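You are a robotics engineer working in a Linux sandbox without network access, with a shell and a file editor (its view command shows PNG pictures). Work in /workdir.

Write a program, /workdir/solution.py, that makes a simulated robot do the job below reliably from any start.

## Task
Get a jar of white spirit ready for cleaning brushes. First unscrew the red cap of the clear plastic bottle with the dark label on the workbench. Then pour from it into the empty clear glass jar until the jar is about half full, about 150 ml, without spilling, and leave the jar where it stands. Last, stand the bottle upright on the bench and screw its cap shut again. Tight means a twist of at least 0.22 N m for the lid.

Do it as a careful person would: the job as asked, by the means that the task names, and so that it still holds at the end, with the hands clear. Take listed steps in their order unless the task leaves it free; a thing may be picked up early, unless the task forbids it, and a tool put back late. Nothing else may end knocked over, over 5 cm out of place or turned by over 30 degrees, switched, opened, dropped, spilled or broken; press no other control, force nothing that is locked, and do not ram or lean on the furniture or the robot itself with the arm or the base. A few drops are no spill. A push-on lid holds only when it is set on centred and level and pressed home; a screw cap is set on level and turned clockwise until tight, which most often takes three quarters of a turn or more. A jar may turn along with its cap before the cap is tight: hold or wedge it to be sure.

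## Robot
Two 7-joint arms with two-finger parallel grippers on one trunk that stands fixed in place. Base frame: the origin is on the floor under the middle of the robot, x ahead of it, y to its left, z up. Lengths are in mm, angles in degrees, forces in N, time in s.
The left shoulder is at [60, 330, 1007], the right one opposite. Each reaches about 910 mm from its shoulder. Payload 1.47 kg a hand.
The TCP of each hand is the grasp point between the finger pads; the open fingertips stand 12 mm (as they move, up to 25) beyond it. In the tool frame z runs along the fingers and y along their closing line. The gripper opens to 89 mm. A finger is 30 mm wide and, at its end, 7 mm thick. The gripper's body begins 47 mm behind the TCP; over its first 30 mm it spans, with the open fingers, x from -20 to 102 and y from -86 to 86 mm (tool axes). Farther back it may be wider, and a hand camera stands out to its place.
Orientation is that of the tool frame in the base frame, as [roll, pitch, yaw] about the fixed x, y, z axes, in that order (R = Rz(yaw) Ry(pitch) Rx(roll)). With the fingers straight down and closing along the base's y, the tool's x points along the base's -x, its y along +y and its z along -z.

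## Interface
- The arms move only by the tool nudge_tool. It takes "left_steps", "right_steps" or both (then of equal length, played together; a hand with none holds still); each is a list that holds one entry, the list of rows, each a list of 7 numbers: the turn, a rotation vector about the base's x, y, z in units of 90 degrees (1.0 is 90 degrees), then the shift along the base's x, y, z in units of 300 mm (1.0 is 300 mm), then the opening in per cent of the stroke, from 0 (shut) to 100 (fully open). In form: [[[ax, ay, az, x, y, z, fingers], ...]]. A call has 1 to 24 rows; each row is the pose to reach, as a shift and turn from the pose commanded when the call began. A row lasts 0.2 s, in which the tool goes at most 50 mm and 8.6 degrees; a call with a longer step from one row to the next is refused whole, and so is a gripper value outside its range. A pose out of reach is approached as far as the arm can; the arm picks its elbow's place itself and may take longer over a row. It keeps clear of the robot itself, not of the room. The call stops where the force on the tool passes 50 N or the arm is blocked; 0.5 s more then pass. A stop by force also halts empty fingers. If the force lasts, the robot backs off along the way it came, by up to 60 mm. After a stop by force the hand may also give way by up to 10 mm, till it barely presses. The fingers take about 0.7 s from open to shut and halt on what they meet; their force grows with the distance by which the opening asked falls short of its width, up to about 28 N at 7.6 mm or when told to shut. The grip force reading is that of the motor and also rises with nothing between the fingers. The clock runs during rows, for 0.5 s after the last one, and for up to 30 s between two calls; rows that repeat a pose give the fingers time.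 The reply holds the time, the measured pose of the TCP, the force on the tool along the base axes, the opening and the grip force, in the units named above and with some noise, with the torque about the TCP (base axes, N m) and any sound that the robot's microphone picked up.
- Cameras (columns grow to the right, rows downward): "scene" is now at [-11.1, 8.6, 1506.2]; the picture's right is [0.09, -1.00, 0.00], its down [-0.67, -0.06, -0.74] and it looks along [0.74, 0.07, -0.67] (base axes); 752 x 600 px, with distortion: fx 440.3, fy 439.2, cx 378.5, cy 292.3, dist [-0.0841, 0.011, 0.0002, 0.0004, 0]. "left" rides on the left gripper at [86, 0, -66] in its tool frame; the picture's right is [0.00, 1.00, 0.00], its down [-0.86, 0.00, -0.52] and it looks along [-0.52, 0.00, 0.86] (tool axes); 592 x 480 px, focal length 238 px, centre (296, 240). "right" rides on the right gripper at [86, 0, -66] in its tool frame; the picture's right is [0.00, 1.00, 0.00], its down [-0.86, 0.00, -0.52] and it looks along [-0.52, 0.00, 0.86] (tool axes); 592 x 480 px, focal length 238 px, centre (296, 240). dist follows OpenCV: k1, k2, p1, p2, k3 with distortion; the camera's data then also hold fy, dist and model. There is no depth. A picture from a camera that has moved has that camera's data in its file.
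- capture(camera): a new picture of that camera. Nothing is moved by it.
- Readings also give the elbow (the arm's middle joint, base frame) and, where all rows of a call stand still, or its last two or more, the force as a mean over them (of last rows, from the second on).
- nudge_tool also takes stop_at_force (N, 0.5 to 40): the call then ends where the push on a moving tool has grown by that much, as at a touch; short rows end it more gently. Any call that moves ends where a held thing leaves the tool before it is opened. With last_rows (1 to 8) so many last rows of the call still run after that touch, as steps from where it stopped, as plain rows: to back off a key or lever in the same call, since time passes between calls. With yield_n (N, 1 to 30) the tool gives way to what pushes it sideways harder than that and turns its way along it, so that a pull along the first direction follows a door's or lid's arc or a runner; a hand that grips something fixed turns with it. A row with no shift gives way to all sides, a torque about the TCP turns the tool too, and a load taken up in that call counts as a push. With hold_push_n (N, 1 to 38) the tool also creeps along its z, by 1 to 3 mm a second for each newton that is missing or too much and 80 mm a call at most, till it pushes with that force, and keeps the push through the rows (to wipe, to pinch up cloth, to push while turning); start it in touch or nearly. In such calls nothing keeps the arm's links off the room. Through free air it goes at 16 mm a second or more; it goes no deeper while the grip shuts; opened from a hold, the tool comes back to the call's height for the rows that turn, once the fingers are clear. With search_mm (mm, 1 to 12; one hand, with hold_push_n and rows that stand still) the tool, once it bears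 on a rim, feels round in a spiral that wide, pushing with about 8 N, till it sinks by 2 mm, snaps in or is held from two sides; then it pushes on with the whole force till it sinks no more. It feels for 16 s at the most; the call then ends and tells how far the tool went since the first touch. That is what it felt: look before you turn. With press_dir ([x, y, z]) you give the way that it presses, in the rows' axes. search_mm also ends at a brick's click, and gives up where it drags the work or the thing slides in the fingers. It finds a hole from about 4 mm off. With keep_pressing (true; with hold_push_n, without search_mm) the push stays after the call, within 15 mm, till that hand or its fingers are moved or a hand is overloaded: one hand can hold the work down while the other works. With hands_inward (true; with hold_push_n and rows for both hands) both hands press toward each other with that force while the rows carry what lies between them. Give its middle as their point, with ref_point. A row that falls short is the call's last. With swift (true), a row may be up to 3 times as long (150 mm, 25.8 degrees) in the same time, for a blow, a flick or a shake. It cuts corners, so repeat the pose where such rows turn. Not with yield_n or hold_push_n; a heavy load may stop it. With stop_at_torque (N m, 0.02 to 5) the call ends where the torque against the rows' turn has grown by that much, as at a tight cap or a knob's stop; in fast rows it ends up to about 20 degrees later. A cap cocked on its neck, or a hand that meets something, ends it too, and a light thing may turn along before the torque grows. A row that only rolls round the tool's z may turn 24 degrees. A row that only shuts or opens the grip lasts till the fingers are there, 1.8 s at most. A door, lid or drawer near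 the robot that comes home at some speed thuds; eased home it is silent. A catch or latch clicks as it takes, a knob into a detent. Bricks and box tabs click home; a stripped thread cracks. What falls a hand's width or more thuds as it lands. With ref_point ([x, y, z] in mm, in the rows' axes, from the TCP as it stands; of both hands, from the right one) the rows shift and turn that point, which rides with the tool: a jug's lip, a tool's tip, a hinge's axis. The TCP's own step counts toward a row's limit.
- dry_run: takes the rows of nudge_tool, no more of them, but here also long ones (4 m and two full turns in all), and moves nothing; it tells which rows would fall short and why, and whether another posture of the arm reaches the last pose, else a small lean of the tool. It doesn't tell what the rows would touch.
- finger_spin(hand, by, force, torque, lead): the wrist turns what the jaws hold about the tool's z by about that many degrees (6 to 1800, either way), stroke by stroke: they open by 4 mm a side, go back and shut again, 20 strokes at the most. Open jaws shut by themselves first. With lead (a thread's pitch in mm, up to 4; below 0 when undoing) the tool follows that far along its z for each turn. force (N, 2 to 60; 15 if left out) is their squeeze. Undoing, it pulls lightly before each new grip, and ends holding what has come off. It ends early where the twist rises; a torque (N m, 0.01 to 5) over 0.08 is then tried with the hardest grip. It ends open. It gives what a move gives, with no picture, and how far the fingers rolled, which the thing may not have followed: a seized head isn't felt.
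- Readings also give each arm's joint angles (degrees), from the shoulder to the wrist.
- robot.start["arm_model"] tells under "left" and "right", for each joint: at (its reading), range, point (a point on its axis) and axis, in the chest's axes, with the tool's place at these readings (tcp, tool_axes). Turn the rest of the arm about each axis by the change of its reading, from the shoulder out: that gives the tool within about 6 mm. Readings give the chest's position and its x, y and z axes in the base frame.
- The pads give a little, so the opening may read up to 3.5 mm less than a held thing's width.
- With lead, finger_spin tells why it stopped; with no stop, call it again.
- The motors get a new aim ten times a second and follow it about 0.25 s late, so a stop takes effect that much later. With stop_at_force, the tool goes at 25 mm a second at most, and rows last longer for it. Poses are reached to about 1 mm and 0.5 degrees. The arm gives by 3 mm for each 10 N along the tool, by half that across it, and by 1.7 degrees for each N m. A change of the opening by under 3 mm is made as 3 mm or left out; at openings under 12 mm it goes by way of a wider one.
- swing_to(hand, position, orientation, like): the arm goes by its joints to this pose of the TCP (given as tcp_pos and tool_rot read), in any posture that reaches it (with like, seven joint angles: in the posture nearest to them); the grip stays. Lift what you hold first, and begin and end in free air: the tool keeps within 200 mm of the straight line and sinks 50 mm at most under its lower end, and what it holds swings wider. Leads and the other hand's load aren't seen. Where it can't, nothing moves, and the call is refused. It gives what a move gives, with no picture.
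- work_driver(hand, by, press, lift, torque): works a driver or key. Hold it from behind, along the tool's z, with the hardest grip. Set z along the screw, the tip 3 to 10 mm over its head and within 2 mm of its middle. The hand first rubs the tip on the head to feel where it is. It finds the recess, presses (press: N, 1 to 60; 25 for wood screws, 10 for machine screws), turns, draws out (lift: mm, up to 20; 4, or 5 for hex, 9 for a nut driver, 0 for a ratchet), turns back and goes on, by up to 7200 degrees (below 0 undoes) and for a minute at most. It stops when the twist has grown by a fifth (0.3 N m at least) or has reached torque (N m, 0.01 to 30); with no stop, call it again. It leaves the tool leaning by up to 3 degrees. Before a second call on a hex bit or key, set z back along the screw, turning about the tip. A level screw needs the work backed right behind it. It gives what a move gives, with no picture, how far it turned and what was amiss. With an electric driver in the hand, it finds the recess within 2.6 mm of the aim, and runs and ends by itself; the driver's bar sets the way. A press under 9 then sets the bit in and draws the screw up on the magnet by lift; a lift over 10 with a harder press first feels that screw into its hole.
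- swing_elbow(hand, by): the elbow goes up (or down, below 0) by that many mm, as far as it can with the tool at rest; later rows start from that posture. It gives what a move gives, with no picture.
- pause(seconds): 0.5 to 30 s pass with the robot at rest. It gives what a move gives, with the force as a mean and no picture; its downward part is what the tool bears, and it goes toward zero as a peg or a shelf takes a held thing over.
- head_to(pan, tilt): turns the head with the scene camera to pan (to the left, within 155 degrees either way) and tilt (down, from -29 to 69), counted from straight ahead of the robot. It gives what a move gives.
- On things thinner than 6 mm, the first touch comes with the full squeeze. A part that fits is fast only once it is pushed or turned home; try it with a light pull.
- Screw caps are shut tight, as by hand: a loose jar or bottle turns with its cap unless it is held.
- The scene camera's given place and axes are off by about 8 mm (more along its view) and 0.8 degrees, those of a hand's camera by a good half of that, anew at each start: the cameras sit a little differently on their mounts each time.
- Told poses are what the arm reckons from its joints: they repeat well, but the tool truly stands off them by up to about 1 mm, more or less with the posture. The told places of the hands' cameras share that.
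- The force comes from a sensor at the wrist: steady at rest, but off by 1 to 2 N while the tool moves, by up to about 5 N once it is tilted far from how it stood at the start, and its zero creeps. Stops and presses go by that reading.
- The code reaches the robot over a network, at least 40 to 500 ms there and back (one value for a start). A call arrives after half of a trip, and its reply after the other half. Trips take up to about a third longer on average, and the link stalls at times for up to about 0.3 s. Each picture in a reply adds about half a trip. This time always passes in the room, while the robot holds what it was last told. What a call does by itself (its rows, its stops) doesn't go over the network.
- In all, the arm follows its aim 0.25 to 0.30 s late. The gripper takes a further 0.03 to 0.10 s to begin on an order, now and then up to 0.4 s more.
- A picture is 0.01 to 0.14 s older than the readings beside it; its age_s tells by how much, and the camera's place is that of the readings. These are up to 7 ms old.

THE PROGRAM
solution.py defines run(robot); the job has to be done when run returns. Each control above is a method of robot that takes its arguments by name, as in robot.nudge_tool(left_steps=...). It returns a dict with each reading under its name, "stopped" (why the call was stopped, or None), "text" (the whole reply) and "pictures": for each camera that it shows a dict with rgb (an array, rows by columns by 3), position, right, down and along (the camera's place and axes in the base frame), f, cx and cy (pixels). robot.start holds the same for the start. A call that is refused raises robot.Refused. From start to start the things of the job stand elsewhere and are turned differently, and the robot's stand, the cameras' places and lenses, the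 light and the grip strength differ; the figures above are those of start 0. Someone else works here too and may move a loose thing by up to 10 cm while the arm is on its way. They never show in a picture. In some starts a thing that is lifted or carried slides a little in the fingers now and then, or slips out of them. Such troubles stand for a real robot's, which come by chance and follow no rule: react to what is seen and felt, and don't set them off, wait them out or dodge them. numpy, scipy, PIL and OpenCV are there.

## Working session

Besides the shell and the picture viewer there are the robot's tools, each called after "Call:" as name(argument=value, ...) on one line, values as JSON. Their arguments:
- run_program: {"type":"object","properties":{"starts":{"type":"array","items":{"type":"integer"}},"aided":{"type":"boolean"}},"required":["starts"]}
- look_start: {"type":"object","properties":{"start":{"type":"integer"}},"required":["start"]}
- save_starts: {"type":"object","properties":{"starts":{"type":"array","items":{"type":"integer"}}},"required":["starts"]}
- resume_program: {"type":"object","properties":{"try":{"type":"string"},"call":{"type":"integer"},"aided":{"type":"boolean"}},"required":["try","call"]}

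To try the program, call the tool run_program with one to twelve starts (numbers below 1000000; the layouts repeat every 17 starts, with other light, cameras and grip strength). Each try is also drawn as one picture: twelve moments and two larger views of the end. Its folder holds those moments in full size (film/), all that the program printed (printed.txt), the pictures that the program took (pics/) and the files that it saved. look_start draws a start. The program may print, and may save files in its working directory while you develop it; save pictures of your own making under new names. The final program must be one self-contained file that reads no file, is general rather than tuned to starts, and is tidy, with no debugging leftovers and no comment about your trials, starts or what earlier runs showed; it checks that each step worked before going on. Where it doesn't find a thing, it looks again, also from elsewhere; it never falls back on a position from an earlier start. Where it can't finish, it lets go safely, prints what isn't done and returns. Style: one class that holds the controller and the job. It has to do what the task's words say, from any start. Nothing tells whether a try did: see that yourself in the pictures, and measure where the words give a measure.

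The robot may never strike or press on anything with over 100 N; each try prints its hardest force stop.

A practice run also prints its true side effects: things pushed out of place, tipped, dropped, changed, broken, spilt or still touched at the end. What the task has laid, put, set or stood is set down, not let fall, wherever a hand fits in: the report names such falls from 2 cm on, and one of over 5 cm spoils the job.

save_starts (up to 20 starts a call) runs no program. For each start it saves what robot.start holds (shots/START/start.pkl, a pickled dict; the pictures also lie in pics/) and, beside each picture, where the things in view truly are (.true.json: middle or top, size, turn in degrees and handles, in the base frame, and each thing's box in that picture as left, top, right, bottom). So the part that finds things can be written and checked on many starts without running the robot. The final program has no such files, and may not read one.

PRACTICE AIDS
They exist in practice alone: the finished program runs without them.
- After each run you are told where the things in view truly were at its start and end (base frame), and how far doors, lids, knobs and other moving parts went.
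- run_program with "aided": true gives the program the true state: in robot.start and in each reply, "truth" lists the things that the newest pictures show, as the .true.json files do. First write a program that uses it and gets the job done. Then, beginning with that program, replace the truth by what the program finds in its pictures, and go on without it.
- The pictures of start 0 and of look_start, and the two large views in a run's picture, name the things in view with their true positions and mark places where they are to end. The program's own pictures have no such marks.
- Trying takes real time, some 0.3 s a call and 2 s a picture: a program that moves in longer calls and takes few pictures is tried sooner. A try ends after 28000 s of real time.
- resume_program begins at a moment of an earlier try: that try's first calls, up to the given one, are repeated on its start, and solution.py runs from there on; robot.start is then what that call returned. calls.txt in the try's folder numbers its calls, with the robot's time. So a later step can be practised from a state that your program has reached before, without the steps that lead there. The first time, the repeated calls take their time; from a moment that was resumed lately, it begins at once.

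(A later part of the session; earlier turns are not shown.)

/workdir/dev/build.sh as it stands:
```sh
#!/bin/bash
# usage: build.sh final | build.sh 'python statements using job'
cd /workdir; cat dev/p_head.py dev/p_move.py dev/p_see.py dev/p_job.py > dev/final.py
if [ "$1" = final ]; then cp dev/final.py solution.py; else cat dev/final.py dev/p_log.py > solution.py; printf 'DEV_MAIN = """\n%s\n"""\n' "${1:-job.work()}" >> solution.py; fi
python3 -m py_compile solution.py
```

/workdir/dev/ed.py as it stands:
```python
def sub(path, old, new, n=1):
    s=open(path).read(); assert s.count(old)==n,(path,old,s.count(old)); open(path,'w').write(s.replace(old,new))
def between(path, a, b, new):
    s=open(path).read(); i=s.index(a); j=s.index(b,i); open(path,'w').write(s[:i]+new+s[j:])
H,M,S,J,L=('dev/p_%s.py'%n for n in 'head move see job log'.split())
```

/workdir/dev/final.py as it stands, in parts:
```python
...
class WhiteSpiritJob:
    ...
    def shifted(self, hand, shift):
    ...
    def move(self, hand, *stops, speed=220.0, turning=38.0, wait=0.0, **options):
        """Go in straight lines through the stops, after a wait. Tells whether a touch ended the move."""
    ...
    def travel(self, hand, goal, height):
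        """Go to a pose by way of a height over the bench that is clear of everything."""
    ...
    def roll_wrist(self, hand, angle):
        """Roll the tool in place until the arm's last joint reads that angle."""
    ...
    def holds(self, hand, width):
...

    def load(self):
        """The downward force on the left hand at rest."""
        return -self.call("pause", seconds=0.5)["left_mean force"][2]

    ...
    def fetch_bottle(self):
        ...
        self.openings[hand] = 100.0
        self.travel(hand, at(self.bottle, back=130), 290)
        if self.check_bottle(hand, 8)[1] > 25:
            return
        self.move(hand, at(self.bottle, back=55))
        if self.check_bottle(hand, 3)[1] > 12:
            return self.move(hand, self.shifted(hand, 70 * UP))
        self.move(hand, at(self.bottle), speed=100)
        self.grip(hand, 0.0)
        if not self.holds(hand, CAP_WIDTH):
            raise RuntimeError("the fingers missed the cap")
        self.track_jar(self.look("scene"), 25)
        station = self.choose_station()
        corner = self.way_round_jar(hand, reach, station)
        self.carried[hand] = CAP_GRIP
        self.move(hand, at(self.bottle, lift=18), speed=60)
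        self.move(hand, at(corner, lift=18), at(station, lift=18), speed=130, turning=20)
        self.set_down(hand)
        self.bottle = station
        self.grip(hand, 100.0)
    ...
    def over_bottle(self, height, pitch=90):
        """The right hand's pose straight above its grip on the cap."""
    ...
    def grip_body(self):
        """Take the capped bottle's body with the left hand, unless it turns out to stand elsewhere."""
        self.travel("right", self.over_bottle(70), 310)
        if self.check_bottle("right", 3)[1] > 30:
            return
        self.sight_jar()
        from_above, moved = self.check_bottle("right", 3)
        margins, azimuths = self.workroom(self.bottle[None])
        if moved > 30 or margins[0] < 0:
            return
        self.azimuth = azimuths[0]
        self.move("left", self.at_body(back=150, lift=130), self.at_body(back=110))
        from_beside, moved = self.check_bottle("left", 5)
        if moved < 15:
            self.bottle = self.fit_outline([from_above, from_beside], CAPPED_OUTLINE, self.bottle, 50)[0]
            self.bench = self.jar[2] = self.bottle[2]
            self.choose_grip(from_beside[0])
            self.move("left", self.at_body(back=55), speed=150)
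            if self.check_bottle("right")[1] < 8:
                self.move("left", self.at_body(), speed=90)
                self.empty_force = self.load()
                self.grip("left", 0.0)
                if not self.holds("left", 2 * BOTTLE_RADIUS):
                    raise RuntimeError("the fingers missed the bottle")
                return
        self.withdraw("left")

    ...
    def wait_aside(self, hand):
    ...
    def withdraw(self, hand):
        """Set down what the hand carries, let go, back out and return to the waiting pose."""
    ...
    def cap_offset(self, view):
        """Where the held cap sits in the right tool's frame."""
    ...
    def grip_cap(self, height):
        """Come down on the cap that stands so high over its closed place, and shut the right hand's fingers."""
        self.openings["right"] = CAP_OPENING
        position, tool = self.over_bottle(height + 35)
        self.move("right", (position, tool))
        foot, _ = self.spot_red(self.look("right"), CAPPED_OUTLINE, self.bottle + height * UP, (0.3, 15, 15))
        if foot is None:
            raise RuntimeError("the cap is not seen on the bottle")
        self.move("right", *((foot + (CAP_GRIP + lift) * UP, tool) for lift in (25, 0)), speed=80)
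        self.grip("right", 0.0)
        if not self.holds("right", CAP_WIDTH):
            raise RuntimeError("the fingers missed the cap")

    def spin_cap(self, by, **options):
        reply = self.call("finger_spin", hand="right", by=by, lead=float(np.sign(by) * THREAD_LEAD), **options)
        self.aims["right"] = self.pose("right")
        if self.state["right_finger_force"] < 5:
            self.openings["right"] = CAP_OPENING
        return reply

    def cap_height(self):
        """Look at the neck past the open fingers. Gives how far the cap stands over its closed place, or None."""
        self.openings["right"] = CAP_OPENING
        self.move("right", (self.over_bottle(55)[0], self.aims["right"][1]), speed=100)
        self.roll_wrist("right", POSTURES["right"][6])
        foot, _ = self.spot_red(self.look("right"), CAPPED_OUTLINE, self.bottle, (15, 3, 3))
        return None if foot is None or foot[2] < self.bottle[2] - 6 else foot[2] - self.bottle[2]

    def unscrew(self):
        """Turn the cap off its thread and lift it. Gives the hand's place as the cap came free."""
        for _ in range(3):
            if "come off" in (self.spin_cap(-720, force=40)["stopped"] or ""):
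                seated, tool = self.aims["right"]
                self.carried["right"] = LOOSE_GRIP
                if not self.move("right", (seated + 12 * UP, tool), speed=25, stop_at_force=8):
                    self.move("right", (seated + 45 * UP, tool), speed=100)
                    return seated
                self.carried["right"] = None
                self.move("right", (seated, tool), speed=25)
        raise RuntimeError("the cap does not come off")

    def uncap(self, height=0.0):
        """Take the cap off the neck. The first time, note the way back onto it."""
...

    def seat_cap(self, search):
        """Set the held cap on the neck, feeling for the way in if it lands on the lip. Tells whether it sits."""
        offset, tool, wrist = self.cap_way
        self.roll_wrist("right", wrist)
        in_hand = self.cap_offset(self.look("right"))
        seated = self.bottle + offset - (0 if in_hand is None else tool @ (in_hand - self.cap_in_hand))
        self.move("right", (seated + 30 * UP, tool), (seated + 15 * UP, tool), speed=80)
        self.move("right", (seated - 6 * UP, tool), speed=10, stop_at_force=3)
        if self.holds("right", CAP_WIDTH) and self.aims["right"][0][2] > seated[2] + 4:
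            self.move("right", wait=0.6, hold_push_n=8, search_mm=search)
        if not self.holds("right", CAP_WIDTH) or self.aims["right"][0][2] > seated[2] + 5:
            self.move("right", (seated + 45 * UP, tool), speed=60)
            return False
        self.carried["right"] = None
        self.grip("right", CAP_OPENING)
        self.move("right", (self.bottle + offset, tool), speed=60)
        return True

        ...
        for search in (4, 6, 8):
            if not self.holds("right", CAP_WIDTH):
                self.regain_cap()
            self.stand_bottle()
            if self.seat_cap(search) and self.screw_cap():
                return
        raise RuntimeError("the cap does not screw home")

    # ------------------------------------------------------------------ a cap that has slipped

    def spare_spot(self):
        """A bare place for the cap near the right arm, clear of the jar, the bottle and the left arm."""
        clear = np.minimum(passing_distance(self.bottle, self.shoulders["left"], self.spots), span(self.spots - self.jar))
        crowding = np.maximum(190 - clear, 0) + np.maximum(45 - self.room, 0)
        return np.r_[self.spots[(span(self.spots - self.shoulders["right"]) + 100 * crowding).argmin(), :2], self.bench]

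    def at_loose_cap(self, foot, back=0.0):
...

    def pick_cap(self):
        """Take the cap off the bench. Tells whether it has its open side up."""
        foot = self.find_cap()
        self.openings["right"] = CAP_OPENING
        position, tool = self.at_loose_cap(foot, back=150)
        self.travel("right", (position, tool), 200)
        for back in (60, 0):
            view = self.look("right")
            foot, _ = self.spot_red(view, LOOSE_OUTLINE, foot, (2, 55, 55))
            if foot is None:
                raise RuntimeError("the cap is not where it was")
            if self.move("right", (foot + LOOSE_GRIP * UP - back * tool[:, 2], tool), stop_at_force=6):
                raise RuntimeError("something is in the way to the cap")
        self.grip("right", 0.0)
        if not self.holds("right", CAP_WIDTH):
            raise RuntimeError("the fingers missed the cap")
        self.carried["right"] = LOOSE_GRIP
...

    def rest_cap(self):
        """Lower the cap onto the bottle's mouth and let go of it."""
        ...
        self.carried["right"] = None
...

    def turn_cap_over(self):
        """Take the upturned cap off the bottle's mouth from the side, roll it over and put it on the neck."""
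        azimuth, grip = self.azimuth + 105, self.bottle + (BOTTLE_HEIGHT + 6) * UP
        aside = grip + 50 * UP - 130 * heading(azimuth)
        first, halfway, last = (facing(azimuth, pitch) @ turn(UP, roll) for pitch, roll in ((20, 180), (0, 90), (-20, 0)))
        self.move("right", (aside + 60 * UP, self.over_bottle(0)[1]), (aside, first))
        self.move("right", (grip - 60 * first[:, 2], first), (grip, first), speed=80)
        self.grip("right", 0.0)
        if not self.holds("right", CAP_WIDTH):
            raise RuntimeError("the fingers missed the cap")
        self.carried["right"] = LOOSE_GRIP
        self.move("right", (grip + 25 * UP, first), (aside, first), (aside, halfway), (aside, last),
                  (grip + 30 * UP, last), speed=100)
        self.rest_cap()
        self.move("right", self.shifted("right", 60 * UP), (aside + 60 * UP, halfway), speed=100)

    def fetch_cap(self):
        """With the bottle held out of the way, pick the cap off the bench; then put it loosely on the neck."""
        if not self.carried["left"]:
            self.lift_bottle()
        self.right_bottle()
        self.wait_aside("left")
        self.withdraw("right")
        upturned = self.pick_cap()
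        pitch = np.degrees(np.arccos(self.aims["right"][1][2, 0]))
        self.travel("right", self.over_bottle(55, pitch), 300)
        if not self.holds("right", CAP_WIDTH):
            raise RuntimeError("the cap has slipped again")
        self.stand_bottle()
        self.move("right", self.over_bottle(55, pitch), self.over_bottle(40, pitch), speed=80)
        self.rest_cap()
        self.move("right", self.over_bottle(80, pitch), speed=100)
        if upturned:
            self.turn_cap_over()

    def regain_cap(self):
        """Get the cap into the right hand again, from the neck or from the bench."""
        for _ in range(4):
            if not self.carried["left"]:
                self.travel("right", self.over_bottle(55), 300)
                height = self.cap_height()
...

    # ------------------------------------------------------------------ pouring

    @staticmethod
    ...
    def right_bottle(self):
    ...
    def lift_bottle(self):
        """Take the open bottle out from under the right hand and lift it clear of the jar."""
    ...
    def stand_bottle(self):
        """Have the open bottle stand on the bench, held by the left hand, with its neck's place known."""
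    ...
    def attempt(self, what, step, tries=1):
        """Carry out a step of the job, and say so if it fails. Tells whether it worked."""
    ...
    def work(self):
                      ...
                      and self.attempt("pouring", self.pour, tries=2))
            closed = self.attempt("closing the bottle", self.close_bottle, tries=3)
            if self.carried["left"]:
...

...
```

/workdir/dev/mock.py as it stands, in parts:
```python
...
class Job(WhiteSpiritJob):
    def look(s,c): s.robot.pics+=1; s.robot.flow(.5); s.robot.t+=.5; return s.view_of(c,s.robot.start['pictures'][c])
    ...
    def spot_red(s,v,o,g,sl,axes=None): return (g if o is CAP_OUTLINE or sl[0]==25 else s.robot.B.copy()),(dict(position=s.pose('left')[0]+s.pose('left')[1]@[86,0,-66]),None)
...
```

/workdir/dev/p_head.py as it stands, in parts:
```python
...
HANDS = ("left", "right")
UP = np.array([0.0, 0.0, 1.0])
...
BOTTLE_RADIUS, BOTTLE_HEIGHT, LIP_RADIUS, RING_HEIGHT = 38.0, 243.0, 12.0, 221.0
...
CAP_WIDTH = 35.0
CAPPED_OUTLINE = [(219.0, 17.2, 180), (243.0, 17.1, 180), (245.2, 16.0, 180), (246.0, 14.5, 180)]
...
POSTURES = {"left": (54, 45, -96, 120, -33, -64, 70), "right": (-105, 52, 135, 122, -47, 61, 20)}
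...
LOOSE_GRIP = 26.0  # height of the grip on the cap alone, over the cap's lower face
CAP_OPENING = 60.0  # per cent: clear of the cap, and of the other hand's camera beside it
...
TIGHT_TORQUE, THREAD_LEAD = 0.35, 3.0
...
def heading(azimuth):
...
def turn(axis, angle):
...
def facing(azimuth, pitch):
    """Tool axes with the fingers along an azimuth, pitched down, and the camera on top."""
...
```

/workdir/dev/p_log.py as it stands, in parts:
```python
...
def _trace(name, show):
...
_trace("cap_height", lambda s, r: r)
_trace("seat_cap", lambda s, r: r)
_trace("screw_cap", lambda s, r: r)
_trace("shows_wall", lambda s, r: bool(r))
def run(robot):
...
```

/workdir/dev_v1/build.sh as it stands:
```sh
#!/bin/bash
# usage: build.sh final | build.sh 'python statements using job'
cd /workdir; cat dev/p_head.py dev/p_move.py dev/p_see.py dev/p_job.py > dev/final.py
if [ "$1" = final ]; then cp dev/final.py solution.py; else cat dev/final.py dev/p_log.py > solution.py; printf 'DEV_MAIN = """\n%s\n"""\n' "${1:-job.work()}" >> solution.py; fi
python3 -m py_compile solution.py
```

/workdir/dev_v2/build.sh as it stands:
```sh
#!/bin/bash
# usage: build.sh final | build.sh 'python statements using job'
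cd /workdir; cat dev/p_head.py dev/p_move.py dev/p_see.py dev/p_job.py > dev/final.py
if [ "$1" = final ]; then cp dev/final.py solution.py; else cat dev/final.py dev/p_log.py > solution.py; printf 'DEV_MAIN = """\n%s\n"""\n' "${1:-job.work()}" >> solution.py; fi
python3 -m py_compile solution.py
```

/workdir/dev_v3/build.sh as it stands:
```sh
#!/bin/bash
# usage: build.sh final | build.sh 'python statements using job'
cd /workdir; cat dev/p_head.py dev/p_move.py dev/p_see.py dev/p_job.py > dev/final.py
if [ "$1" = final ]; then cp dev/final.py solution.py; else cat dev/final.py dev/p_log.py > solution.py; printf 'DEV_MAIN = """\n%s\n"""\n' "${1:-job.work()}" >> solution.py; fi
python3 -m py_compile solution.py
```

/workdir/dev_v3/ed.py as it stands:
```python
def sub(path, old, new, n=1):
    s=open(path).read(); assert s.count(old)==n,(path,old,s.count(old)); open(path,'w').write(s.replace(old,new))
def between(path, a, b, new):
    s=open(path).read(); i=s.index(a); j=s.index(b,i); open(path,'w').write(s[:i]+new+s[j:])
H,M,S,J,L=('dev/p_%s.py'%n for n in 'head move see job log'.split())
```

```bash
cd /workdir; mkdir -p dev_v4; cp dev/p_*.py dev_v4/; python3 - <<'E'
import sys; sys.path.insert(0,'dev')
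from ed import *
between(J,'    def cap_height(self):','    def unscrew(self):','''    def cap_height(self):
        """Look at the neck past the open fingers. Gives how far the cap stands over its closed place, or None."""
        self.openings["right"] = CAP_OPENING
        position, tool = self.over_bottle(55)
        self.move("right", self.shifted("right", max(position[2] - self.aims["right"][0][2], 0) * UP), speed=100)
        self.roll_wrist("right", POSTURES["right"][6])
        self.move("right", (position, tool))
        foot, _ = self.spot_red(self.look("right"), CAPPED_OUTLINE, self.bottle, (15, 3, 3))
        return None if foot is None or foot[2] < self.bottle[2] - 6 else foot[2] - self.bottle[2]

''')
between(J,'    def seat_cap(self, search):','    # ------------------------------------------------------------------ a cap that has slipped','''    def lower_cap(self, seated, tool):
        """Set the held cap on the neck and let go, feeling for the way in if it lands on the lip."""
        self.move("right", (seated + 30 * UP, tool), (seated + 15 * UP, tool), speed=80)
        self.move("right", (seated - 6 * UP, tool), speed=10, stop_at_force=3)
        for search in (4, 8):
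            if self.holds("right", CAP_WIDTH) and self.aims["right"][0][2] > seated[2] + 3:
                self.move("right", wait=0.6, hold_push_n=8, search_mm=search, press_dir=[0, 0, -1])
        if not self.holds("right", CAP_WIDTH) or self.aims["right"][0][2] > seated[2] + 3:
            self.move("right", (seated + 45 * UP, tool), speed=60)
            raise RuntimeError("the cap does not go onto the neck")
        self.carried["right"] = None
        self.grip("right", CAP_OPENING)

    def seat_cap(self):
        """Put the cap back on the neck the way it came off, and bring the open fingers into line with it."""
        offset, tool, wrist = self.cap_way
        self.roll_wrist("right", wrist)
        in_hand = self.cap_offset(self.look("right"))
        self.lower_cap(self.bottle + offset - (0 if in_hand is None else tool @ (in_hand - self.cap_in_hand)), tool)
        self.move("right", (self.bottle + offset, tool), speed=60)

    def screw_cap(self):
        """Turn the seated cap tight, and see that it has gone all the way down its thread."""
        rolled = 0.0
        for _ in range(2):
            reply = self.spin_cap(720, force=30, torque=TIGHT_TORQUE)
            rolled += reply["fingers rolled"]
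            if reply["stopped"]:
                break
        height = self.cap_height()
        if "torque asked for" not in (reply["stopped"] or "") or rolled < 180 or height is None or height > 5:
            raise RuntimeError("the cap has not screwed home")

    def close_bottle(self):
        """Stand the bottle under the cap and screw it shut."""
        if not self.holds("right", CAP_WIDTH):
            self.regain_cap()
        self.stand_bottle()
        self.seat_cap()
        self.screw_cap()

''')
between(J,'    def rest_cap(self):','    # ------------------------------------------------------------------ pouring','''    def turn_cap_over(self):
        """Rest the upturned cap on the bottle's mouth, take it again from the side and roll it over onto the neck."""
        self.move("right", (self.over_bottle(40)[0], self.aims["right"][1]), speed=80)
        if not self.move("right", self.shifted("right", -25 * UP), speed=12, stop_at_force=3):
            raise RuntimeError("the bottle's mouth was not felt under the cap")
        self.carried["right"] = None
        self.grip("right", CAP_OPENING)
        azimuth, grip = self.azimuth + 105, self.bottle + (BOTTLE_HEIGHT + 6) * UP
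        aside = grip + 70 * UP - 130 * heading(azimuth)
        first, halfway, last = (facing(azimuth, 20 - roll / 4.5) @ turn(UP, 180 - roll) for roll in (0, 90, 180))
        self.move("right", self.shifted("right", 60 * UP), (aside + 40 * UP, halfway), (aside, first))
        self.move("right", (grip - 60 * first[:, 2], first), (grip, first), speed=80)
        self.grip_loose_cap()
        self.move("right", (grip + 25 * UP, first), (aside, first), (aside, halfway), (aside, last), speed=100)
        self.lower_cap(self.bottle + self.cap_way[0] - 5 * UP, last)
        self.move("right", self.shifted("right", 60 * UP), (aside + 40 * UP, halfway), speed=100)

    def fetch_cap(self):
        """With the bottle held out of the way, pick the cap off the bench; then put it loosely on the neck."""
        if not self.carried["left"]:
            self.stand_bottle()
            self.lift_bottle()
        self.right_bottle()
        self.wait_aside("left")
        self.withdraw("right")
        upturned = self.pick_cap()
        pitch = np.degrees(np.arccos(self.aims["right"][1][2, 0]))
        self.travel("right", self.over_bottle(55, pitch), 300)
        if not self.holds("right", CAP_WIDTH):
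            raise RuntimeError("the cap has slipped again")
        self.stand_bottle()
        if upturned:
            self.turn_cap_over()
        else:
            self.lower_cap(self.bottle + self.cap_way[0] + 5 * UP, self.aims["right"][1])

    def regain_cap(self):
        """Get the cap into the right hand again, from the neck or by way of the neck from the bench."""
        height = None if self.carried["left"] else self.cap_height()
        if height is None and self.attempt("fetching the cap", self.fetch_cap):
            height = self.cap_height()
        if height is None:
            self.withdraw("right")
            raise RuntimeError("the cap is not at hand")
        self.uncap(height)

''')
sub(J,'''        self.grip("right", 0.0)
        if not self.holds("right", CAP_WIDTH):
            raise RuntimeError("the fingers missed the cap")
        self.carried["right"] = LOOSE_GRIP
        face =''','''        self.grip_loose_cap()
        face =''')
sub(J,'''    def pick_cap(self):''','''    def grip_loose_cap(self):
        self.take_hold("right", CAP_WIDTH, "cap")
        self.carried["right"] = LOOSE_GRIP

    def pick_cap(self):''')
sub(J,'''        self.grip("right", 0.0)
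        if not self.holds("right", CAP_WIDTH):
            raise RuntimeError("the fingers missed the cap")
''','''        self.take_hold("right", CAP_WIDTH, "cap")
''')
sub(J,'''        self.grip(hand, 0.0)
        if not self.holds(hand, CAP_WIDTH):
            raise RuntimeError("the fingers missed the cap")
''','''        self.take_hold(hand, CAP_WIDTH, "cap")
''')
sub(J,'''                self.grip("left", 0.0)
                if not self.holds("left", 2 * BOTTLE_RADIUS):
                    raise RuntimeError("the fingers missed the bottle")
                return
''','''                return self.take_hold("left", 2 * BOTTLE_RADIUS, "bottle")
''')
sub(J,'''                    self.grip("left", 0.0)
                    break
        if not self.holds("left", 2 * BOTTLE_RADIUS):
            raise RuntimeError("the standing bottle could not be taken again")
''','''                    return self.take_hold("left", 2 * BOTTLE_RADIUS, "bottle")
        raise RuntimeError("the standing bottle's neck is not seen")
''')
sub(M,'''    def load(self):''','''    def take_hold(self, hand, width, thing):
        self.grip(hand, 0.0)
        if not self.holds(hand, width):
            raise RuntimeError(f"the fingers missed the {thing}")

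    def load(self):''')
sub(J,'self.close_bottle, tries=3)','self.close_bottle, tries=5)')
sub(L,'''_trace("seat_cap", lambda s, r: r)
_trace("screw_cap", lambda s, r: r)
''','')
E
cat > /tmp/tail.txt <<'E'
closed = job.attempt("closing the bottle", job.close_bottle, tries=2)
if job.carried["left"]: job.attempt("standing", job.return_bottle)
for hand in HANDS[::-1]: job.attempt("clearing", lambda: job.withdraw(hand))
print("closed", closed)
E
cp /tmp/res17.txt /tmp/drop.txt /tmp/tail.txt dev/
dev/build.sh final; python3 dev/mock.py | grep -c "job is done"; dev/build.sh "$(cat /tmp/res17.txt /tmp/drop.txt /tmp/tail.txt)"
```

```text
17
```

Call:
resume_program(try="012_start17", call=101, aided=true)

```text
start 17: the program ran to its end; ended at 405 s after 67 calls; force stops 0; side effects: none; picture: runs/015_start17/film.png
truly, at the start (base frame, mm): white spirit bottle middle [841.0, -271.0, 901.0], turned -157.0 degrees; brush jar middle [646.0, 0.0, 834.0], turned -163.0 degrees
truly, at the end (base frame, mm): white spirit bottle middle [634.0, -229.0, 901.0], turned -135.0 degrees; brush jar middle [646.0, 0.0, 834.0], turned -163.0 degrees; lid middle [634.0, -229.0, 1019.0], turned -139.0 degrees
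N m {'fingers rolled': -294.0, 'strokes': 5}
Not done: closing the bottle, as the cap does not come off.
#61 [3s] t=391.6 nudge_tool right p=[641.3, -231.4, 1041.4] F=[-0.53, 0.01, -0.29] w=74.2/51.5 q=[0, 24, 14, 74, -7, 83, -8]
#62 [2s] t=393.0 nudge_tool right p=[641.3, -230.5, 1110.6] F=[-0.2, 0.4, -0.5] w=74.2/51.5 q=[2, 28, 14, 55, -7, 97, -8]
#63 [2s] t=394.2 nudge_tool right p=[640.9, -230.8, 1111.5] F=[-0.4, 0.5, -0.1] w=74.2/51.5 q=[4, 28, 9, 56, -5, 97, 19]
#64 [5s] t=397.2 nudge_tool right p=[519.7, -280.6, 1189.6] F=[0.5, -2.0, -1.3] w=74.2/88.6 q=[2, -30, 0, 125, 16, 47, -25]
#65 [2s] t=398.5 nudge_tool left p=[640.0, -231.9, 912.9] F=[1.02, 1.73, -1.8] w=88.9/88.6 q=[84, 99, -82, 82, 20, -36, 75]
#66 [2s] t=399.9 nudge_tool left p=[584.2, -189.3, 913.2] F=[0.7, 1.8, -1.8] w=88.9/88.6 q=[96, 95, -78, 103, 19, -45, 75]
#67 [6s] t=404.8 nudge_tool left p=[679.6, 399.4, 1192.7] F=[0.3, 2.4, -0.8] w=88.9/88.6 q=[56, 46, -98, 122, -32, -61, 71]
closed False
real end 16:30:55
```

```bash
cd /workdir; cut -c1-330 runs/015_start17/printed.txt | sed -n 40,100p
```

```text
#31 [2s] t=198.4 capture left TRUE bottle=[642, -231, 901]/0 sh jar=[646, 0, 834]/0 lid=[650, -232, 1067]/0
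    find_neck (True, array([ 641.1, -230.9,  780.5]))
#32 [5s] t=200.5 nudge_tool left p=[641.2, -231.3, 910.3] F=[0.7, 1.1, -1.5] w=88.6/33.8 q=[82, 99, -83, 81, 18, -38, 76]
#33 [5s] t=202.5 nudge_tool left p=[641.3, -230.6, 911.0] F=[0.59, 2.01, 0.22] w=72.7/33.8 q=[82, 99, -83, 81, 18, -39, 76]
#34 [3s] t=202.5 capture left TRUE bottle=[642, -231, 902]/0 sh jar=[646, 0, 834]/0 lid=[650, -232, 1067]/0
    find_neck (True, array([ 641.1, -231.7,  780.8]))
#35 [5s] t=204.3 nudge_tool right p=[641.4, -231.6, 1055.7] F=[-0.2, -0.1, -0.3] w=72.7/33.8 q=[-20, 29, 43, 71, -19, 87, 11]
#36 [6s] t=206.4 nudge_tool right p=[641.3, -230.9, 1047.8] F=[-0.2, -0.1, 0.2] w=72.7/33.8 q=[-20, 29, 43, 72, -19, 86, 11] STOP: stopped in row 7 (right hand): the force on the tool changed by as much as was asked
#37 [10s] t=209.7 nudge_tool right p=[642.6, -231.0, 1032.4] F=[-0.04, -0.32, 3.51] w=72.7/33.8 q=[-20, 29, 42, 75, -19, 83, 11] STOP: stopped in row 3 (right hand): it sank and bears again, or is held from two sides {'the right tool went since the first touch': [0.9, -0.1, -15.3]}
#38 [3s] t=211.1 nudge_tool right p=[642.6, -230.9, 1032.4] F=[-0.12, 0.23, -0.17] w=72.7/53.3 q=[-20, 29, 42, 75, -19, 83, 11]
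#39 [3s] t=212.4 nudge_tool right p=[642.9, -231.0, 1079.7] F=[-0.4, 0.3, -0.5] w=72.7/53.3 q=[-17, 30, 42, 65, -19, 92, 11]
#40 [3s] t=213.6 nudge_tool right p=[642.6, -230.9, 1080.7] F=[-0.2, 0.1, -0.2] w=72.7/53.3 q=[-16, 30, 40, 64, -18, 92, 20]
#41 [4s] t=214.8 nudge_tool right p=[641.6, -231.0, 1080.2] F=[-0.1, 0.3, -0.6] w=72.7/53.3 q=[-16, 30, 41, 64, -19, 92, 10]
#42 [2s] t=214.8 capture right TRUE bottle=[642, -231, 902]/0 sh jar=[646, 0, 834]/0 lid=[642, -231, 1019]/0
    cap_height 5.773688567280033
#43 [2s] t=216.3 nudge_tool right p=[641.1, -231.2, 1066.5] F=[-0.2, 0.3, -0.2] w=72.7/53.3 q=[-18, 29, 41, 68, -18, 89, 10]
#44 [2s] t=216.3 capture right TRUE bottle=[642, -231, 902]/0 sh jar=[646, 0, 834]/0 lid=[642, -231, 1019]/0
#45 [4s] t=218.1 nudge_tool right p=[646.8, -230.0, 1031.3] F=[-0.1, 0.3, -0.1] w=72.7/53.3 q=[-18, 29, 40, 73, -19, 84, 11]
#46 [4s] t=219.6 nudge_tool right p=[646.8, -230.2, 1031.3] F=[0.0, 0.02, 0.01] w=72.7/33.8 q=[-18, 29, 40, 73, -19, 84, 11]
#47 [26s] t=231.6 finger_spin right p=[646.1, -230.0, 1031.6] F=[-0.05, 0.18, -0.22] w=72.7/50.4 q=[-19, 29, 41, 74, -19, 83, 2] STOP: it turns too hard, or the strokes slip, at about 1.11 N m {'fingers rolled': -7.0, 'strokes': 2}
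#48 [32s] t=244.9 finger_spin right p=[646.0, -229.6, 1032.6] F=[-0.3, 0.35, -0.44] w=72.7/51.5 q=[-21, 29, 44, 74, -20, 83, -22] STOP: it turns too hard, or the strokes slip, at about 1.05 N m {'fingers rolled': -21.0, 'strokes': 2}
#49 [75s] t=281.4 finger_spin right p=[643.2, -234.8, 1037.0] F=[-0.21, -0.36, -0.25] w=72.7/51.5 q=[-9, 24, 25, 76, -10, 81, 23] STOP: it turns too hard, or the strokes slip, at about 1.01 N m {'fingers rolled': -191.0, 'strokes': 5}
Trying again: closing the bottle, as the cap does not come off.
#50 [4s] t=282.8 nudge_tool right p=[643.1, -235.2, 1079.8] F=[-0.3, -0.1, -0.5] w=72.7/51.5 q=[-7, 26, 24, 66, -10, 89, 22]
#51 [2s] t=284.0 nudge_tool right p=[643.2, -235.3, 1080.3] F=[-0.2, 0.2, -0.4] w=72.7/51.5 q=[-8, 26, 25, 66, -10, 89, 20]
#52 [2s] t=285.1 nudge_tool right p=[641.2, -231.4, 1080.3] F=[-0.5, 0.1, -0.1] w=72.7/51.5 q=[-8, 27, 26, 65, -12, 90, 6]
#53 [2s] t=285.1 capture right TRUE bottle=[640, -234, 902]/1 sh jar=[646, 0, 834]/0 lid=[637, -234, 1019]/1
    cap_height 7.101024884620756
#54 [2s] t=286.6 nudge_tool right p=[641.5, -232.2, 1068.0] F=[-0.6, 0.1, -0.1] w=72.7/51.5 q=[-9, 26, 26, 68, -11, 88, 6]
#55 [2s] t=286.6 capture right TRUE bottle=[640, -234, 902]/1 sh jar=[646, 0, 834]/0 lid=[637, -234, 1019]/1
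#56 [4s] t=289.1 nudge_tool right p=[642.2, -232.2, 1032.7] F=[-0.2, 0.2, -0.4] w=72.7/51.5 q=[-10, 25, 26, 75, -11, 82, 6]
#57 [3s] t=290.7 nudge_tool right p=[642.4, -232.7, 1032.9] F=[0.03, -0.63, 0.04] w=72.7/33.8 q=[-10, 25, 26, 75, -11, 82, 6]
#58 [129s] t=340.3 finger_spin right p=[638.1, -235.0, 1037.3] F=[-0.66, -0.06, -0.11] w=72.7/51.1 q=[10, 23, -1, 75, -1, 82, 129] STOP: it turns too hard, or the strokes slip, at about 0.98 N m {'fingers rolled': -234.0, 'strokes': 6}
#59 [32s] t=353.0 finger_spin right p=[638.2, -235.9, 1037.7] F=[-0.47, 0.27, -0.4] w=72.7/51.5 q=[10, 23, 0, 76, -1, 82, 120] STOP: it turns too hard, or the strokes slip, at about 1.09 N m {'fingers rolled': -7.0, 'strokes': 2}
#60 [72s] t=390.4 finger_spin right p=[641.3, -231.4, 1041.4] F=[-0.94, -0.02, -0.26] w=74.2/51.5 q=[0, 24, 14, 74, -7, 83, -8] STOP: it turns too hard, or the strokes slip, at about 0.86 N m {'fingers rolled': -294.0, 'strokes': 5}
Not done: closing the bottle, as the cap does not come off.
#61 [3s] t=391.6 nudge_tool right p=[641.3, -231.4, 1041.4] F=[-0.53, 0.01, -0.29] w=74.2/51.5 q=[0, 24, 14, 74, -7, 83, -8]
#62 [2s] t=393.0 nudge_tool right p=[641.3, -230.5, 1110.6] F=[-0.2, 0.4, -0.5] w=74.2/51.5 q=[2, 28, 14, 55, -7, 97, -8]
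#63 [2s] t=394.2 nudge_tool right p=[640.9, -230.8, 1111.5] F=[-0.4, 0.5, -0.1] w=74.2/51.5 q=[4, 28, 9, 56, -5, 97, 19]
#64 [5s] t=397.2 nudge_tool right p=[519.7, -280.6, 1189.6] F=[0.5, -2.0, -1.3] w=74.2/88.6 q=[2, -30, 0, 125, 16, 47, -25]
#65 [2s] t=398.5 nudge_tool left p=[640.0, -231.9, 912.9] F=[1.02, 1.73, -1.8] w=88.9/88.6 q=[84, 99, -82, 82, 20, -36, 75]
#66 [2s] t=399.9 nudge_tool left p=[584.2, -189.3, 913.2] F=[0.7, 1.8, -1.8] w=88.9/88.6 q=[96, 95, -78, 103, 19, -45, 75]
#67 [6s] t=404.8 nudge_tool left p=[679.6, 399.4, 1192.7] F=[0.3, 2.4, -0.8] w=88.9/88.6 q=[56, 46, -98, 122, -32, -61, 71]
closed False
real end 16:30:55                                                                                                                                                                                                                                                                                                                         
```

```bash
cd /workdir; sed -n 136,150p runs/015_start17/calls.txt | cut -c1-150; grep -l "slipped\|held thing left" runs/*/printed.txt; grep -h -B2 -A8 "held thing left" runs/0{08,09,10,11,12}*/printed.txt | cut -c1-260 | head -80
```

```text
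136 204.3 s nudge_tool
137 206.4 s nudge_tool
138 209.7 s nudge_tool
139 211.1 s nudge_tool
140 212.4 s nudge_tool
141 213.6 s nudge_tool
142 214.8 s nudge_tool
143 215.1 s capture
144 216.3 s nudge_tool
145 216.5 s capture
146 218.1 s nudge_tool
147 219.6 s nudge_tool
148 231.6 s finger_spin
149 244.9 s finger_spin
150 281.4 s finger_spin
runs/009_start16/printed.txt
runs/010_start5/printed.txt
    fill (142.8, np.float64(93.6280141678778))
#85 [30s] t=121.9 nudge_tool left p=[674.1, 120.2, 1058.1] F=[-0.1, 0.2, -1.8] w=72.8/34.0 q=[53, 61, -73, 109, -24, -88, 66]
#86 [15s] t=125.7 nudge_tool right p=[596.6, -460.8, 1110.5] F=[0.3, 0.2, -0.4] w=72.8/0.0 q=[-131, 17, 119, 114, 2, 43, -32] STOP: stopped in row 13 (right hand): the held thing left the tool {'heard': 'thud'}
Not done: standing the bottle, as the right hand's move ended early: stopped in row 13 (right hand): the held thing left the tool; the commanded pose is now the measured one.
#87 [4s] t=127.8 nudge_tool right p=[595.6, -460.6, 1110.5] F=[0.38, 0.23, -0.41] w=72.8/53.2 q=[-131, 18, 119, 115, 2, 43, -32] {'heard': 'thud, thud'}
#88 [5s] t=130.3 nudge_tool right p=[518.8, -279.0, 1190.1] F=[0.7, -0.1, -0.5] w=72.8/88.7 q=[-142, 34, 154, 125, -11, 47, -5]
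#89 [3s] t=131.1 nudge_tool left p=[673.8, 119.8, 1058.1] F=[-0.1, 0.32, -1.62] w=72.8/88.7 q=[53, 61, -73, 109, -24, -88, 66]
#90 [9s] t=135.1 nudge_tool left p=[673.6, 119.5, 1018.2] F=[0.2, 0.2, -1.5] w=72.8/88.7 q=[51, 64, -68, 109, -20, -90, 62]
Not done: clearing the left hand, as the bench was not felt under the hand's load.
The jar holds about 143 ml.
real end 13:20:13                                                                                                                                                                                                                                                   
--
    track_jar (array([539. , 303. , 781.3]), array([539. , 303. , 781.3]))
    watch_jar ('scene', array([539. , 303. , 781.3]))
#60 [5s] t=137.7 nudge_tool right p=[622.3, -120.9, 1081.3] F=[0.3, 0.2, 0.3] w=72.8/0.0 q=[-10, 38, 56, 58, -31, 97, -112] STOP: stopped in row 4 (right hand): the held thing left the tool {'heard': 'thud'}
Not done: pouring, as the right hand's move ended early: stopped in row 4 (right hand): the held thing left the tool; the commanded pose is now the measured one.
#61 [10s] t=141.1 nudge_tool left p=[509.1, 445.9, 1061.8] F=[1.2, 1.3, -1.7] w=72.8/0.0 q=[16, 15, -58, 153, -48, -87, 22]
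#62 [15s] t=145.4 nudge_tool left p=[506.9, -30.3, 1067.9] F=[0.3, 0.7, -1.8] w=72.8/0.0 q=[60, 16, -23, 143, -1, -68, 6]
#63 [6s] t=145.4 capture left TRUE bottle=[508, -31, 1051]/3 sh jar=[547, 304, 834]/0 lid=[796, -136, 791]/0
    find_mouth (True, array([103.9,   2.2,  -5.4]))
#64 [13s] t=150.2 nudge_tool left p=[626.8, -123.4, 937.4] F=[0.4, 0.6, -1.5] w=72.8/0.0 q=[51, 55, -18, 102, 2, -65, 13]
#65 [4s] t=151.4 nudge_tool left p=[626.8, -123.5, 927.8] F=[0.6, 0.7, -1.3] w=72.8/0.0 q=[51, 56, -17, 101, 3, -66, 13]
#66 [8s] t=153.6 nudge_tool left p=[626.7, -123.9, 919.5] F=[0.6, 0.6, 1.4] w=72.8/0.0 q=[51, 58, -17, 101, 3, -66, 13] STOP: stopped in row 6 (left hand): the force on the tool changed by as much as was asked
#67 [6s] t=155.4 nudge_tool left p=[626.7, -124.0, 919.4] F=[0.33, 0.71, 1.69] w=88.4/0.0 q=[51, 58, -17, 101, 3, -66, 13]
```

```bash
cd /workdir; cat > /tmp/e1.txt <<'E'
job.bottle = np.array([641.1, -231.7, 780.8]); job.openings = {"left": 0., "right": 60.}; job.carried = {"left": None, "right": None}
T = job.aims["right"][1]; P = job.bottle + np.array([1, 0.7, 250])
job.move("right", (P + 25*UP, T), (P, T), speed=80); job.take_hold("right", CAP_WIDTH, "cap")
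print("held", job.move("right", (P + 20*UP, T), speed=25, stop_at_force=8)); job.look("scene")
job.move("right", (P, T), speed=25, stop_at_force=4)
print(job.spin_cap(100, force=30, torque=0.3)["text"][:300]); job.look("scene")
print(job.spin_cap(-720, force=40, torque=0.7)["text"][:300]); job.look("scene")
print("held", job.move("right", job.shifted("right", 20*UP), speed=25, stop_at_force=8)); job.look("scene")
E
dev/build.sh "$(head -5 /tmp/res17.txt | sed -n 1,2p; cat /tmp/e1.txt)"
```

```text
(no output)
```

Call:
resume_program(try="015_start17", call=143, aided=true)

```text
start 17: the program ran to its end; ended at 251 s after 11 calls; force stops 0; side effects: white spirit is still touched; picture: runs/016_start17/film.png
truly, at the start (base frame, mm): white spirit bottle middle [841.0, -271.0, 901.0], turned -157.0 degrees; brush jar middle [646.0, 0.0, 834.0], turned -163.0 degrees
truly, at the end (base frame, mm): white spirit bottle middle [633.0, -226.0, 904.0], turned -142.0 degrees; brush jar middle [646.0, 0.0, 834.0], turned -163.0 degrees; lid middle [648.0, -236.0, 1029.0], turned 32.0 degrees; pencil middle [800.0, -620.0, 784.0], turned -78.0 degrees
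s] t=238.2 capture scene TRUE bottle=[633, -226, 904]/6 sh jar=[646, 0, 834]/0 lid=[645, -229, 1030]/24
#8 [23s] t=248.6 finger_spin right p=[646.8, -236.0, 1056.2] F=[0.1, 0.1, -0.4] w=72.7/35.3 q=[-22, 32, 47, 68, -22, 89, -159] STOP: it has come off its thread and is still held {'fingers rolled': -270.0, 'strokes': 2}
time: 248.6
left_tcp_pos: [640.7, -231.7, 919.9]
left_tool_rot: [-127.7, -89.8, -89.9]
left_contact_force: [-0.1, 0.9, -1.6]
left_ft_torque: [-0.2, -0.2, -0.23]
left_grip_width: 72.7
left_finger_force: 27.9
left_joint angles: [81.9, 96.9, -81.6, 81.6, 17.0, -39.2, 75.2]
left_elbow: [151.9, 50.0, 963
#9 [2s] t=248.6 capture scene TRUE bottle=[633, -226, 904]/6 sh jar=[646, 0, 834]/0 lid=[648, -235, 1037]/25
#10 [3s] t=250.8 nudge_tool right p=[646.4, -235.6, 1076.7] F=[-0.1, 0.1, -0.2] w=72.7/53.3 q=[-20, 32, 47, 64, -22, 93, -160]
held False
#11 [2s] t=250.8 capture scene TRUE bottle=[633, -226, 904]/6 sh jar=[646, 0, 834]/0 lid=[648, -236, 1029]/29
real end 16:37:13
```

```bash
cd /workdir; cut -c1-330 runs/016_start17/printed.txt
```

```text
real start 16:36:01
#1 [4s] t=225.8 nudge_tool right p=[642.0, -231.3, 1031.3] F=[-0.4, 0.1, -0.1] w=72.7/53.3 q=[-20, 28, 42, 75, -17, 83, 9]
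#2 [3s] t=227.2 nudge_tool right p=[642.6, -232.3, 1031.7] F=[0.47, -1.6, 0.48] w=72.7/35.3 q=[-20, 28, 42, 75, -18, 83, 10]
#3 [5s] t=229.0 nudge_tool right p=[642.4, -231.1, 1051.0] F=[-0.2, 0.1, -0.6] w=72.7/35.3 q=[-19, 29, 41, 71, -17, 86, 9]
held False
#4 [2s] t=229.0 capture scene TRUE bottle=[633, -226, 904]/6 sh jar=[646, 0, 834]/0 lid=[643, -230, 1039]/6
#5 [4s] t=230.8 nudge_tool right p=[642.5, -230.6, 1048.2] F=[-0.2, 0.0, 0.2] w=72.7/35.3 q=[-19, 29, 41, 72, -17, 86, 9] STOP: stopped in row 3 (right hand): the force on the tool changed by as much as was asked
#6 [20s] t=238.2 finger_spin right p=[641.9, -231.3, 1047.8] F=[0.1, -0.26, 0.06] w=72.7/51.5 q=[1, 24, 12, 72, -3, 84, 101] {'fingers rolled': 100.0, 'strokes': 2}
time: 238.2
left_tcp_pos: [640.9, -231.6, 919.9]
left_tool_rot: [-139.5, -89.7, -78.0]
left_contact_force: [0.9, 1.0, -1.3]
left_mean force: [0.83, 1.27, -1.53]
left_ft_torque: [-0.15, -0.11, -0.25]
left_grip_width: 72.7
left_finger_force: 28.2
left_joint angles: [81.9, 96.8, -81.6, 81.6, 16.8, -39.
#7 [2s] t=238.2 capture scene TRUE bottle=[633, -226, 904]/6 sh jar=[646, 0, 834]/0 lid=[645, -229, 1030]/24
#8 [23s] t=248.6 finger_spin right p=[646.8, -236.0, 1056.2] F=[0.1, 0.1, -0.4] w=72.7/35.3 q=[-22, 32, 47, 68, -22, 89, -159] STOP: it has come off its thread and is still held {'fingers rolled': -270.0, 'strokes': 2}
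time: 248.6
left_tcp_pos: [640.7, -231.7, 919.9]
left_tool_rot: [-127.7, -89.8, -89.9]
left_contact_force: [-0.1, 0.9, -1.6]
left_ft_torque: [-0.2, -0.2, -0.23]
left_grip_width: 72.7
left_finger_force: 27.9
left_joint angles: [81.9, 96.9, -81.6, 81.6, 17.0, -39.2, 75.2]
left_elbow: [151.9, 50.0, 963
#9 [2s] t=248.6 capture scene TRUE bottle=[633, -226, 904]/6 sh jar=[646, 0, 834]/0 lid=[648, -235, 1037]/25
#10 [3s] t=250.8 nudge_tool right p=[646.4, -235.6, 1076.7] F=[-0.1, 0.1, -0.2] w=72.7/53.3 q=[-20, 32, 47, 64, -22, 93, -160]
held False
#11 [2s] t=250.8 capture scene TRUE bottle=[633, -226, 904]/6 sh jar=[646, 0, 834]/0 lid=[648, -236, 1029]/29
real end 16:37:13                                                                                                                                                                                                                                                                                                                         
```

```bash
cd /workdir; python3 - <<'E'
import sys; sys.path.insert(0,'dev')
from ed import *
sub(J,'''        if self.state["right_finger_force"] < 5:
            self.openings["right"] = CAP_OPENING
''','''        self.openings["right"] = CAP_OPENING if self.state["right_finger_force"] < 5 else 0.0
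''')
E
cat > /tmp/e1.txt <<'E'
job.openings = {"left": 0., "right": 60.}; job.carried = {"left": None, "right": None}
P, T = job.aims["right"]; P = P - 4*UP
job.move("right", (P, T), speed=80); job.take_hold("right", CAP_WIDTH, "cap")
print("held", job.move("right", (P + 6*UP, T), speed=25, stop_at_force=8)); job.look("scene")
job.move("right", (P, T), speed=25, stop_at_force=4); job.look("scene")
job.spin_cap(-200, force=40, torque=0.6); job.look("scene")
job.take_hold("right", CAP_WIDTH, "cap"); P, T = job.aims["right"]
print("held", job.move("right", (P + 6*UP, T), speed=25, stop_at_force=8)); job.look("scene")
job.move("right", (P, T), speed=25, stop_at_force=4); job.look("scene")
job.spin_cap(120, force=30, torque=0.3); job.look("scene")
job.spin_cap(-720, force=40, torque=0.7); job.look("scene")
print("held", job.move("right", job.shifted("right", 20*UP), speed=25, stop_at_force=8)); job.look("scene")
E
dev/build.sh "$(cat /tmp/e1.txt)"
```

```text
(no output)
```

Call:
resume_program(try="012_start36", call=102, aided=true)

```text
start 36: the program ran to its end; ended at 195 s after 19 calls; force stops 0; side effects: white spirit is still touched; white spirit/cap is still touched; picture: runs/017_start36/film.png
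truly, at the start (base frame, mm): white spirit bottle middle [701.0, -103.0, 901.0], turned 5.0 degrees; brush jar middle [664.0, 284.0, 834.0], turned -129.0 degrees; lid middle [701.0, -103.0, 1015.0], turned 5.0 degrees
truly, at the end (base frame, mm): white spirit bottle middle [622.0, -119.0, 902.0], turned 7.0 degrees; brush jar middle [664.0, 284.0, 834.0], turned -129.0 degrees; lid middle [623.0, -120.0, 1044.0], turned 169.0 degrees
 -17, 84, -2]
#13 [2s] t=175.3 capture scene TRUE bottle=[621, -119, 902]/0 sh jar=[664, 284, 834]/0 lid=[622, -119, 1019]/0
#14 [24s] t=183.0 finger_spin right p=[622.6, -118.5, 1031.0] F=[0.8, -0.35, -0.31] w=72.8/51.3 q=[16, 26, 6, 72, -3, 83, 110] {'fingers rolled': 120.0, 'strokes': 2}
#15 [2s] t=183.0 capture scene TRUE bottle=[622, -119, 902]/0 sh jar=[664, 284, 834]/0 lid=[622, -119, 1017]/0
#16 [32s] t=193.2 finger_spin right p=[623.4, -119.2, 1036.8] F=[0.7, -0.1, -0.1] w=72.8/34.1 q=[-9, 33, 46, 70, -23, 87, -159] STOP: it has come off its thread and is still held {'fingers rolled': -280.0, 'strokes': 2}
#17 [3s] t=193.2 capture scene TRUE bottle=[622, -119, 902]/0 sh jar=[664, 284, 834]/0 lid=[623, -120, 1023]/0
#18 [5s] t=194.8 nudge_tool right p=[623.4, -119.3, 1057.6] F=[0.7, -0.4, 0.1] w=72.8/34.1 q=[-8, 34, 46, 65, -23, 90, -159]
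held False
#19 [2s] t=194.8 capture scene TRUE bottle=[622, -119, 902]/0 sh jar=[664, 284, 834]/0 lid=[623, -120, 1044]/0
real end 16:56:30
```

```bash
cd /workdir; cut -c1-330 runs/017_start36/printed.txt
```

```text
real start 16:53:54
#1 [2s] t=145.8 nudge_tool right p=[622.7, -118.9, 1031.6] F=[1.2, 0.1, 0.2] w=73.3/53.7 q=[-20, 43, 70, 69, -40, 92, -160]
#2 [5s] t=147.5 nudge_tool right p=[622.6, -118.6, 1031.9] F=[0.88, 0.08, 0.24] w=72.8/34.3 q=[-20, 43, 70, 69, -40, 92, -160]
#3 [3s] t=148.7 nudge_tool right p=[622.8, -119.1, 1038.1] F=[0.8, 0.2, -0.1] w=72.8/34.3 q=[-19, 43, 69, 68, -40, 93, -160]
held False
#4 [2s] t=148.7 capture scene TRUE bottle=[622, -119, 902]/0 sh jar=[664, 284, 834]/0 lid=[622, -120, 1025]/0
#5 [3s] t=149.8 nudge_tool right p=[622.6, -118.6, 1032.0] F=[0.6, 0.2, 0.8] w=72.8/34.3 q=[-20, 43, 69, 69, -40, 92, -160]
#6 [2s] t=149.8 capture scene TRUE bottle=[622, -120, 902]/0 sh jar=[664, 284, 834]/0 lid=[622, -119, 1019]/0
#7 [54s] t=171.5 finger_spin right p=[622.6, -118.5, 1032.0] F=[0.52, -0.27, 0.32] w=72.8/51.3 q=[-4, 30, 36, 71, -17, 84, -2] STOP: the twist at the wrist rose to the torque asked for {'fingers rolled': -7.0, 'strokes': 2}
#8 [3s] t=171.5 capture scene TRUE bottle=[622, -119, 902]/0 sh jar=[664, 284, 834]/0 lid=[622, -119, 1019]/0
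#9 [4s] t=173.0 nudge_tool right p=[622.7, -118.6, 1032.1] F=[0.55, -0.32, 0.34] w=72.8/34.1 q=[-4, 30, 36, 71, -17, 84, -2]
#10 [4s] t=174.2 nudge_tool right p=[622.5, -118.8, 1037.5] F=[0.8, -0.5, -0.1] w=72.8/34.1 q=[-4, 30, 36, 70, -17, 85, -2]
held False
#11 [2s] t=174.2 capture scene TRUE bottle=[621, -119, 902]/0 sh jar=[664, 284, 834]/0 lid=[622, -119, 1024]/0
#12 [4s] t=175.3 nudge_tool right p=[622.6, -118.5, 1032.0] F=[0.9, -0.6, 0.4] w=72.8/34.1 q=[-4, 30, 36, 71, -17, 84, -2]
#13 [2s] t=175.3 capture scene TRUE bottle=[621, -119, 902]/0 sh jar=[664, 284, 834]/0 lid=[622, -119, 1019]/0
#14 [24s] t=183.0 finger_spin right p=[622.6, -118.5, 1031.0] F=[0.8, -0.35, -0.31] w=72.8/51.3 q=[16, 26, 6, 72, -3, 83, 110] {'fingers rolled': 120.0, 'strokes': 2}
#15 [2s] t=183.0 capture scene TRUE bottle=[622, -119, 902]/0 sh jar=[664, 284, 834]/0 lid=[622, -119, 1017]/0
#16 [32s] t=193.2 finger_spin right p=[623.4, -119.2, 1036.8] F=[0.7, -0.1, -0.1] w=72.8/34.1 q=[-9, 33, 46, 70, -23, 87, -159] STOP: it has come off its thread and is still held {'fingers rolled': -280.0, 'strokes': 2}
#17 [3s] t=193.2 capture scene TRUE bottle=[622, -119, 902]/0 sh jar=[664, 284, 834]/0 lid=[623, -120, 1023]/0
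#18 [5s] t=194.8 nudge_tool right p=[623.4, -119.3, 1057.6] F=[0.7, -0.4, 0.1] w=72.8/34.1 q=[-8, 34, 46, 65, -23, 90, -159]
held False
#19 [2s] t=194.8 capture scene TRUE bottle=[622, -119, 902]/0 sh jar=[664, 284, 834]/0 lid=[623, -120, 1044]/0
real end 16:56:30                                                                                                                                                                                                                                                                                                                         
```

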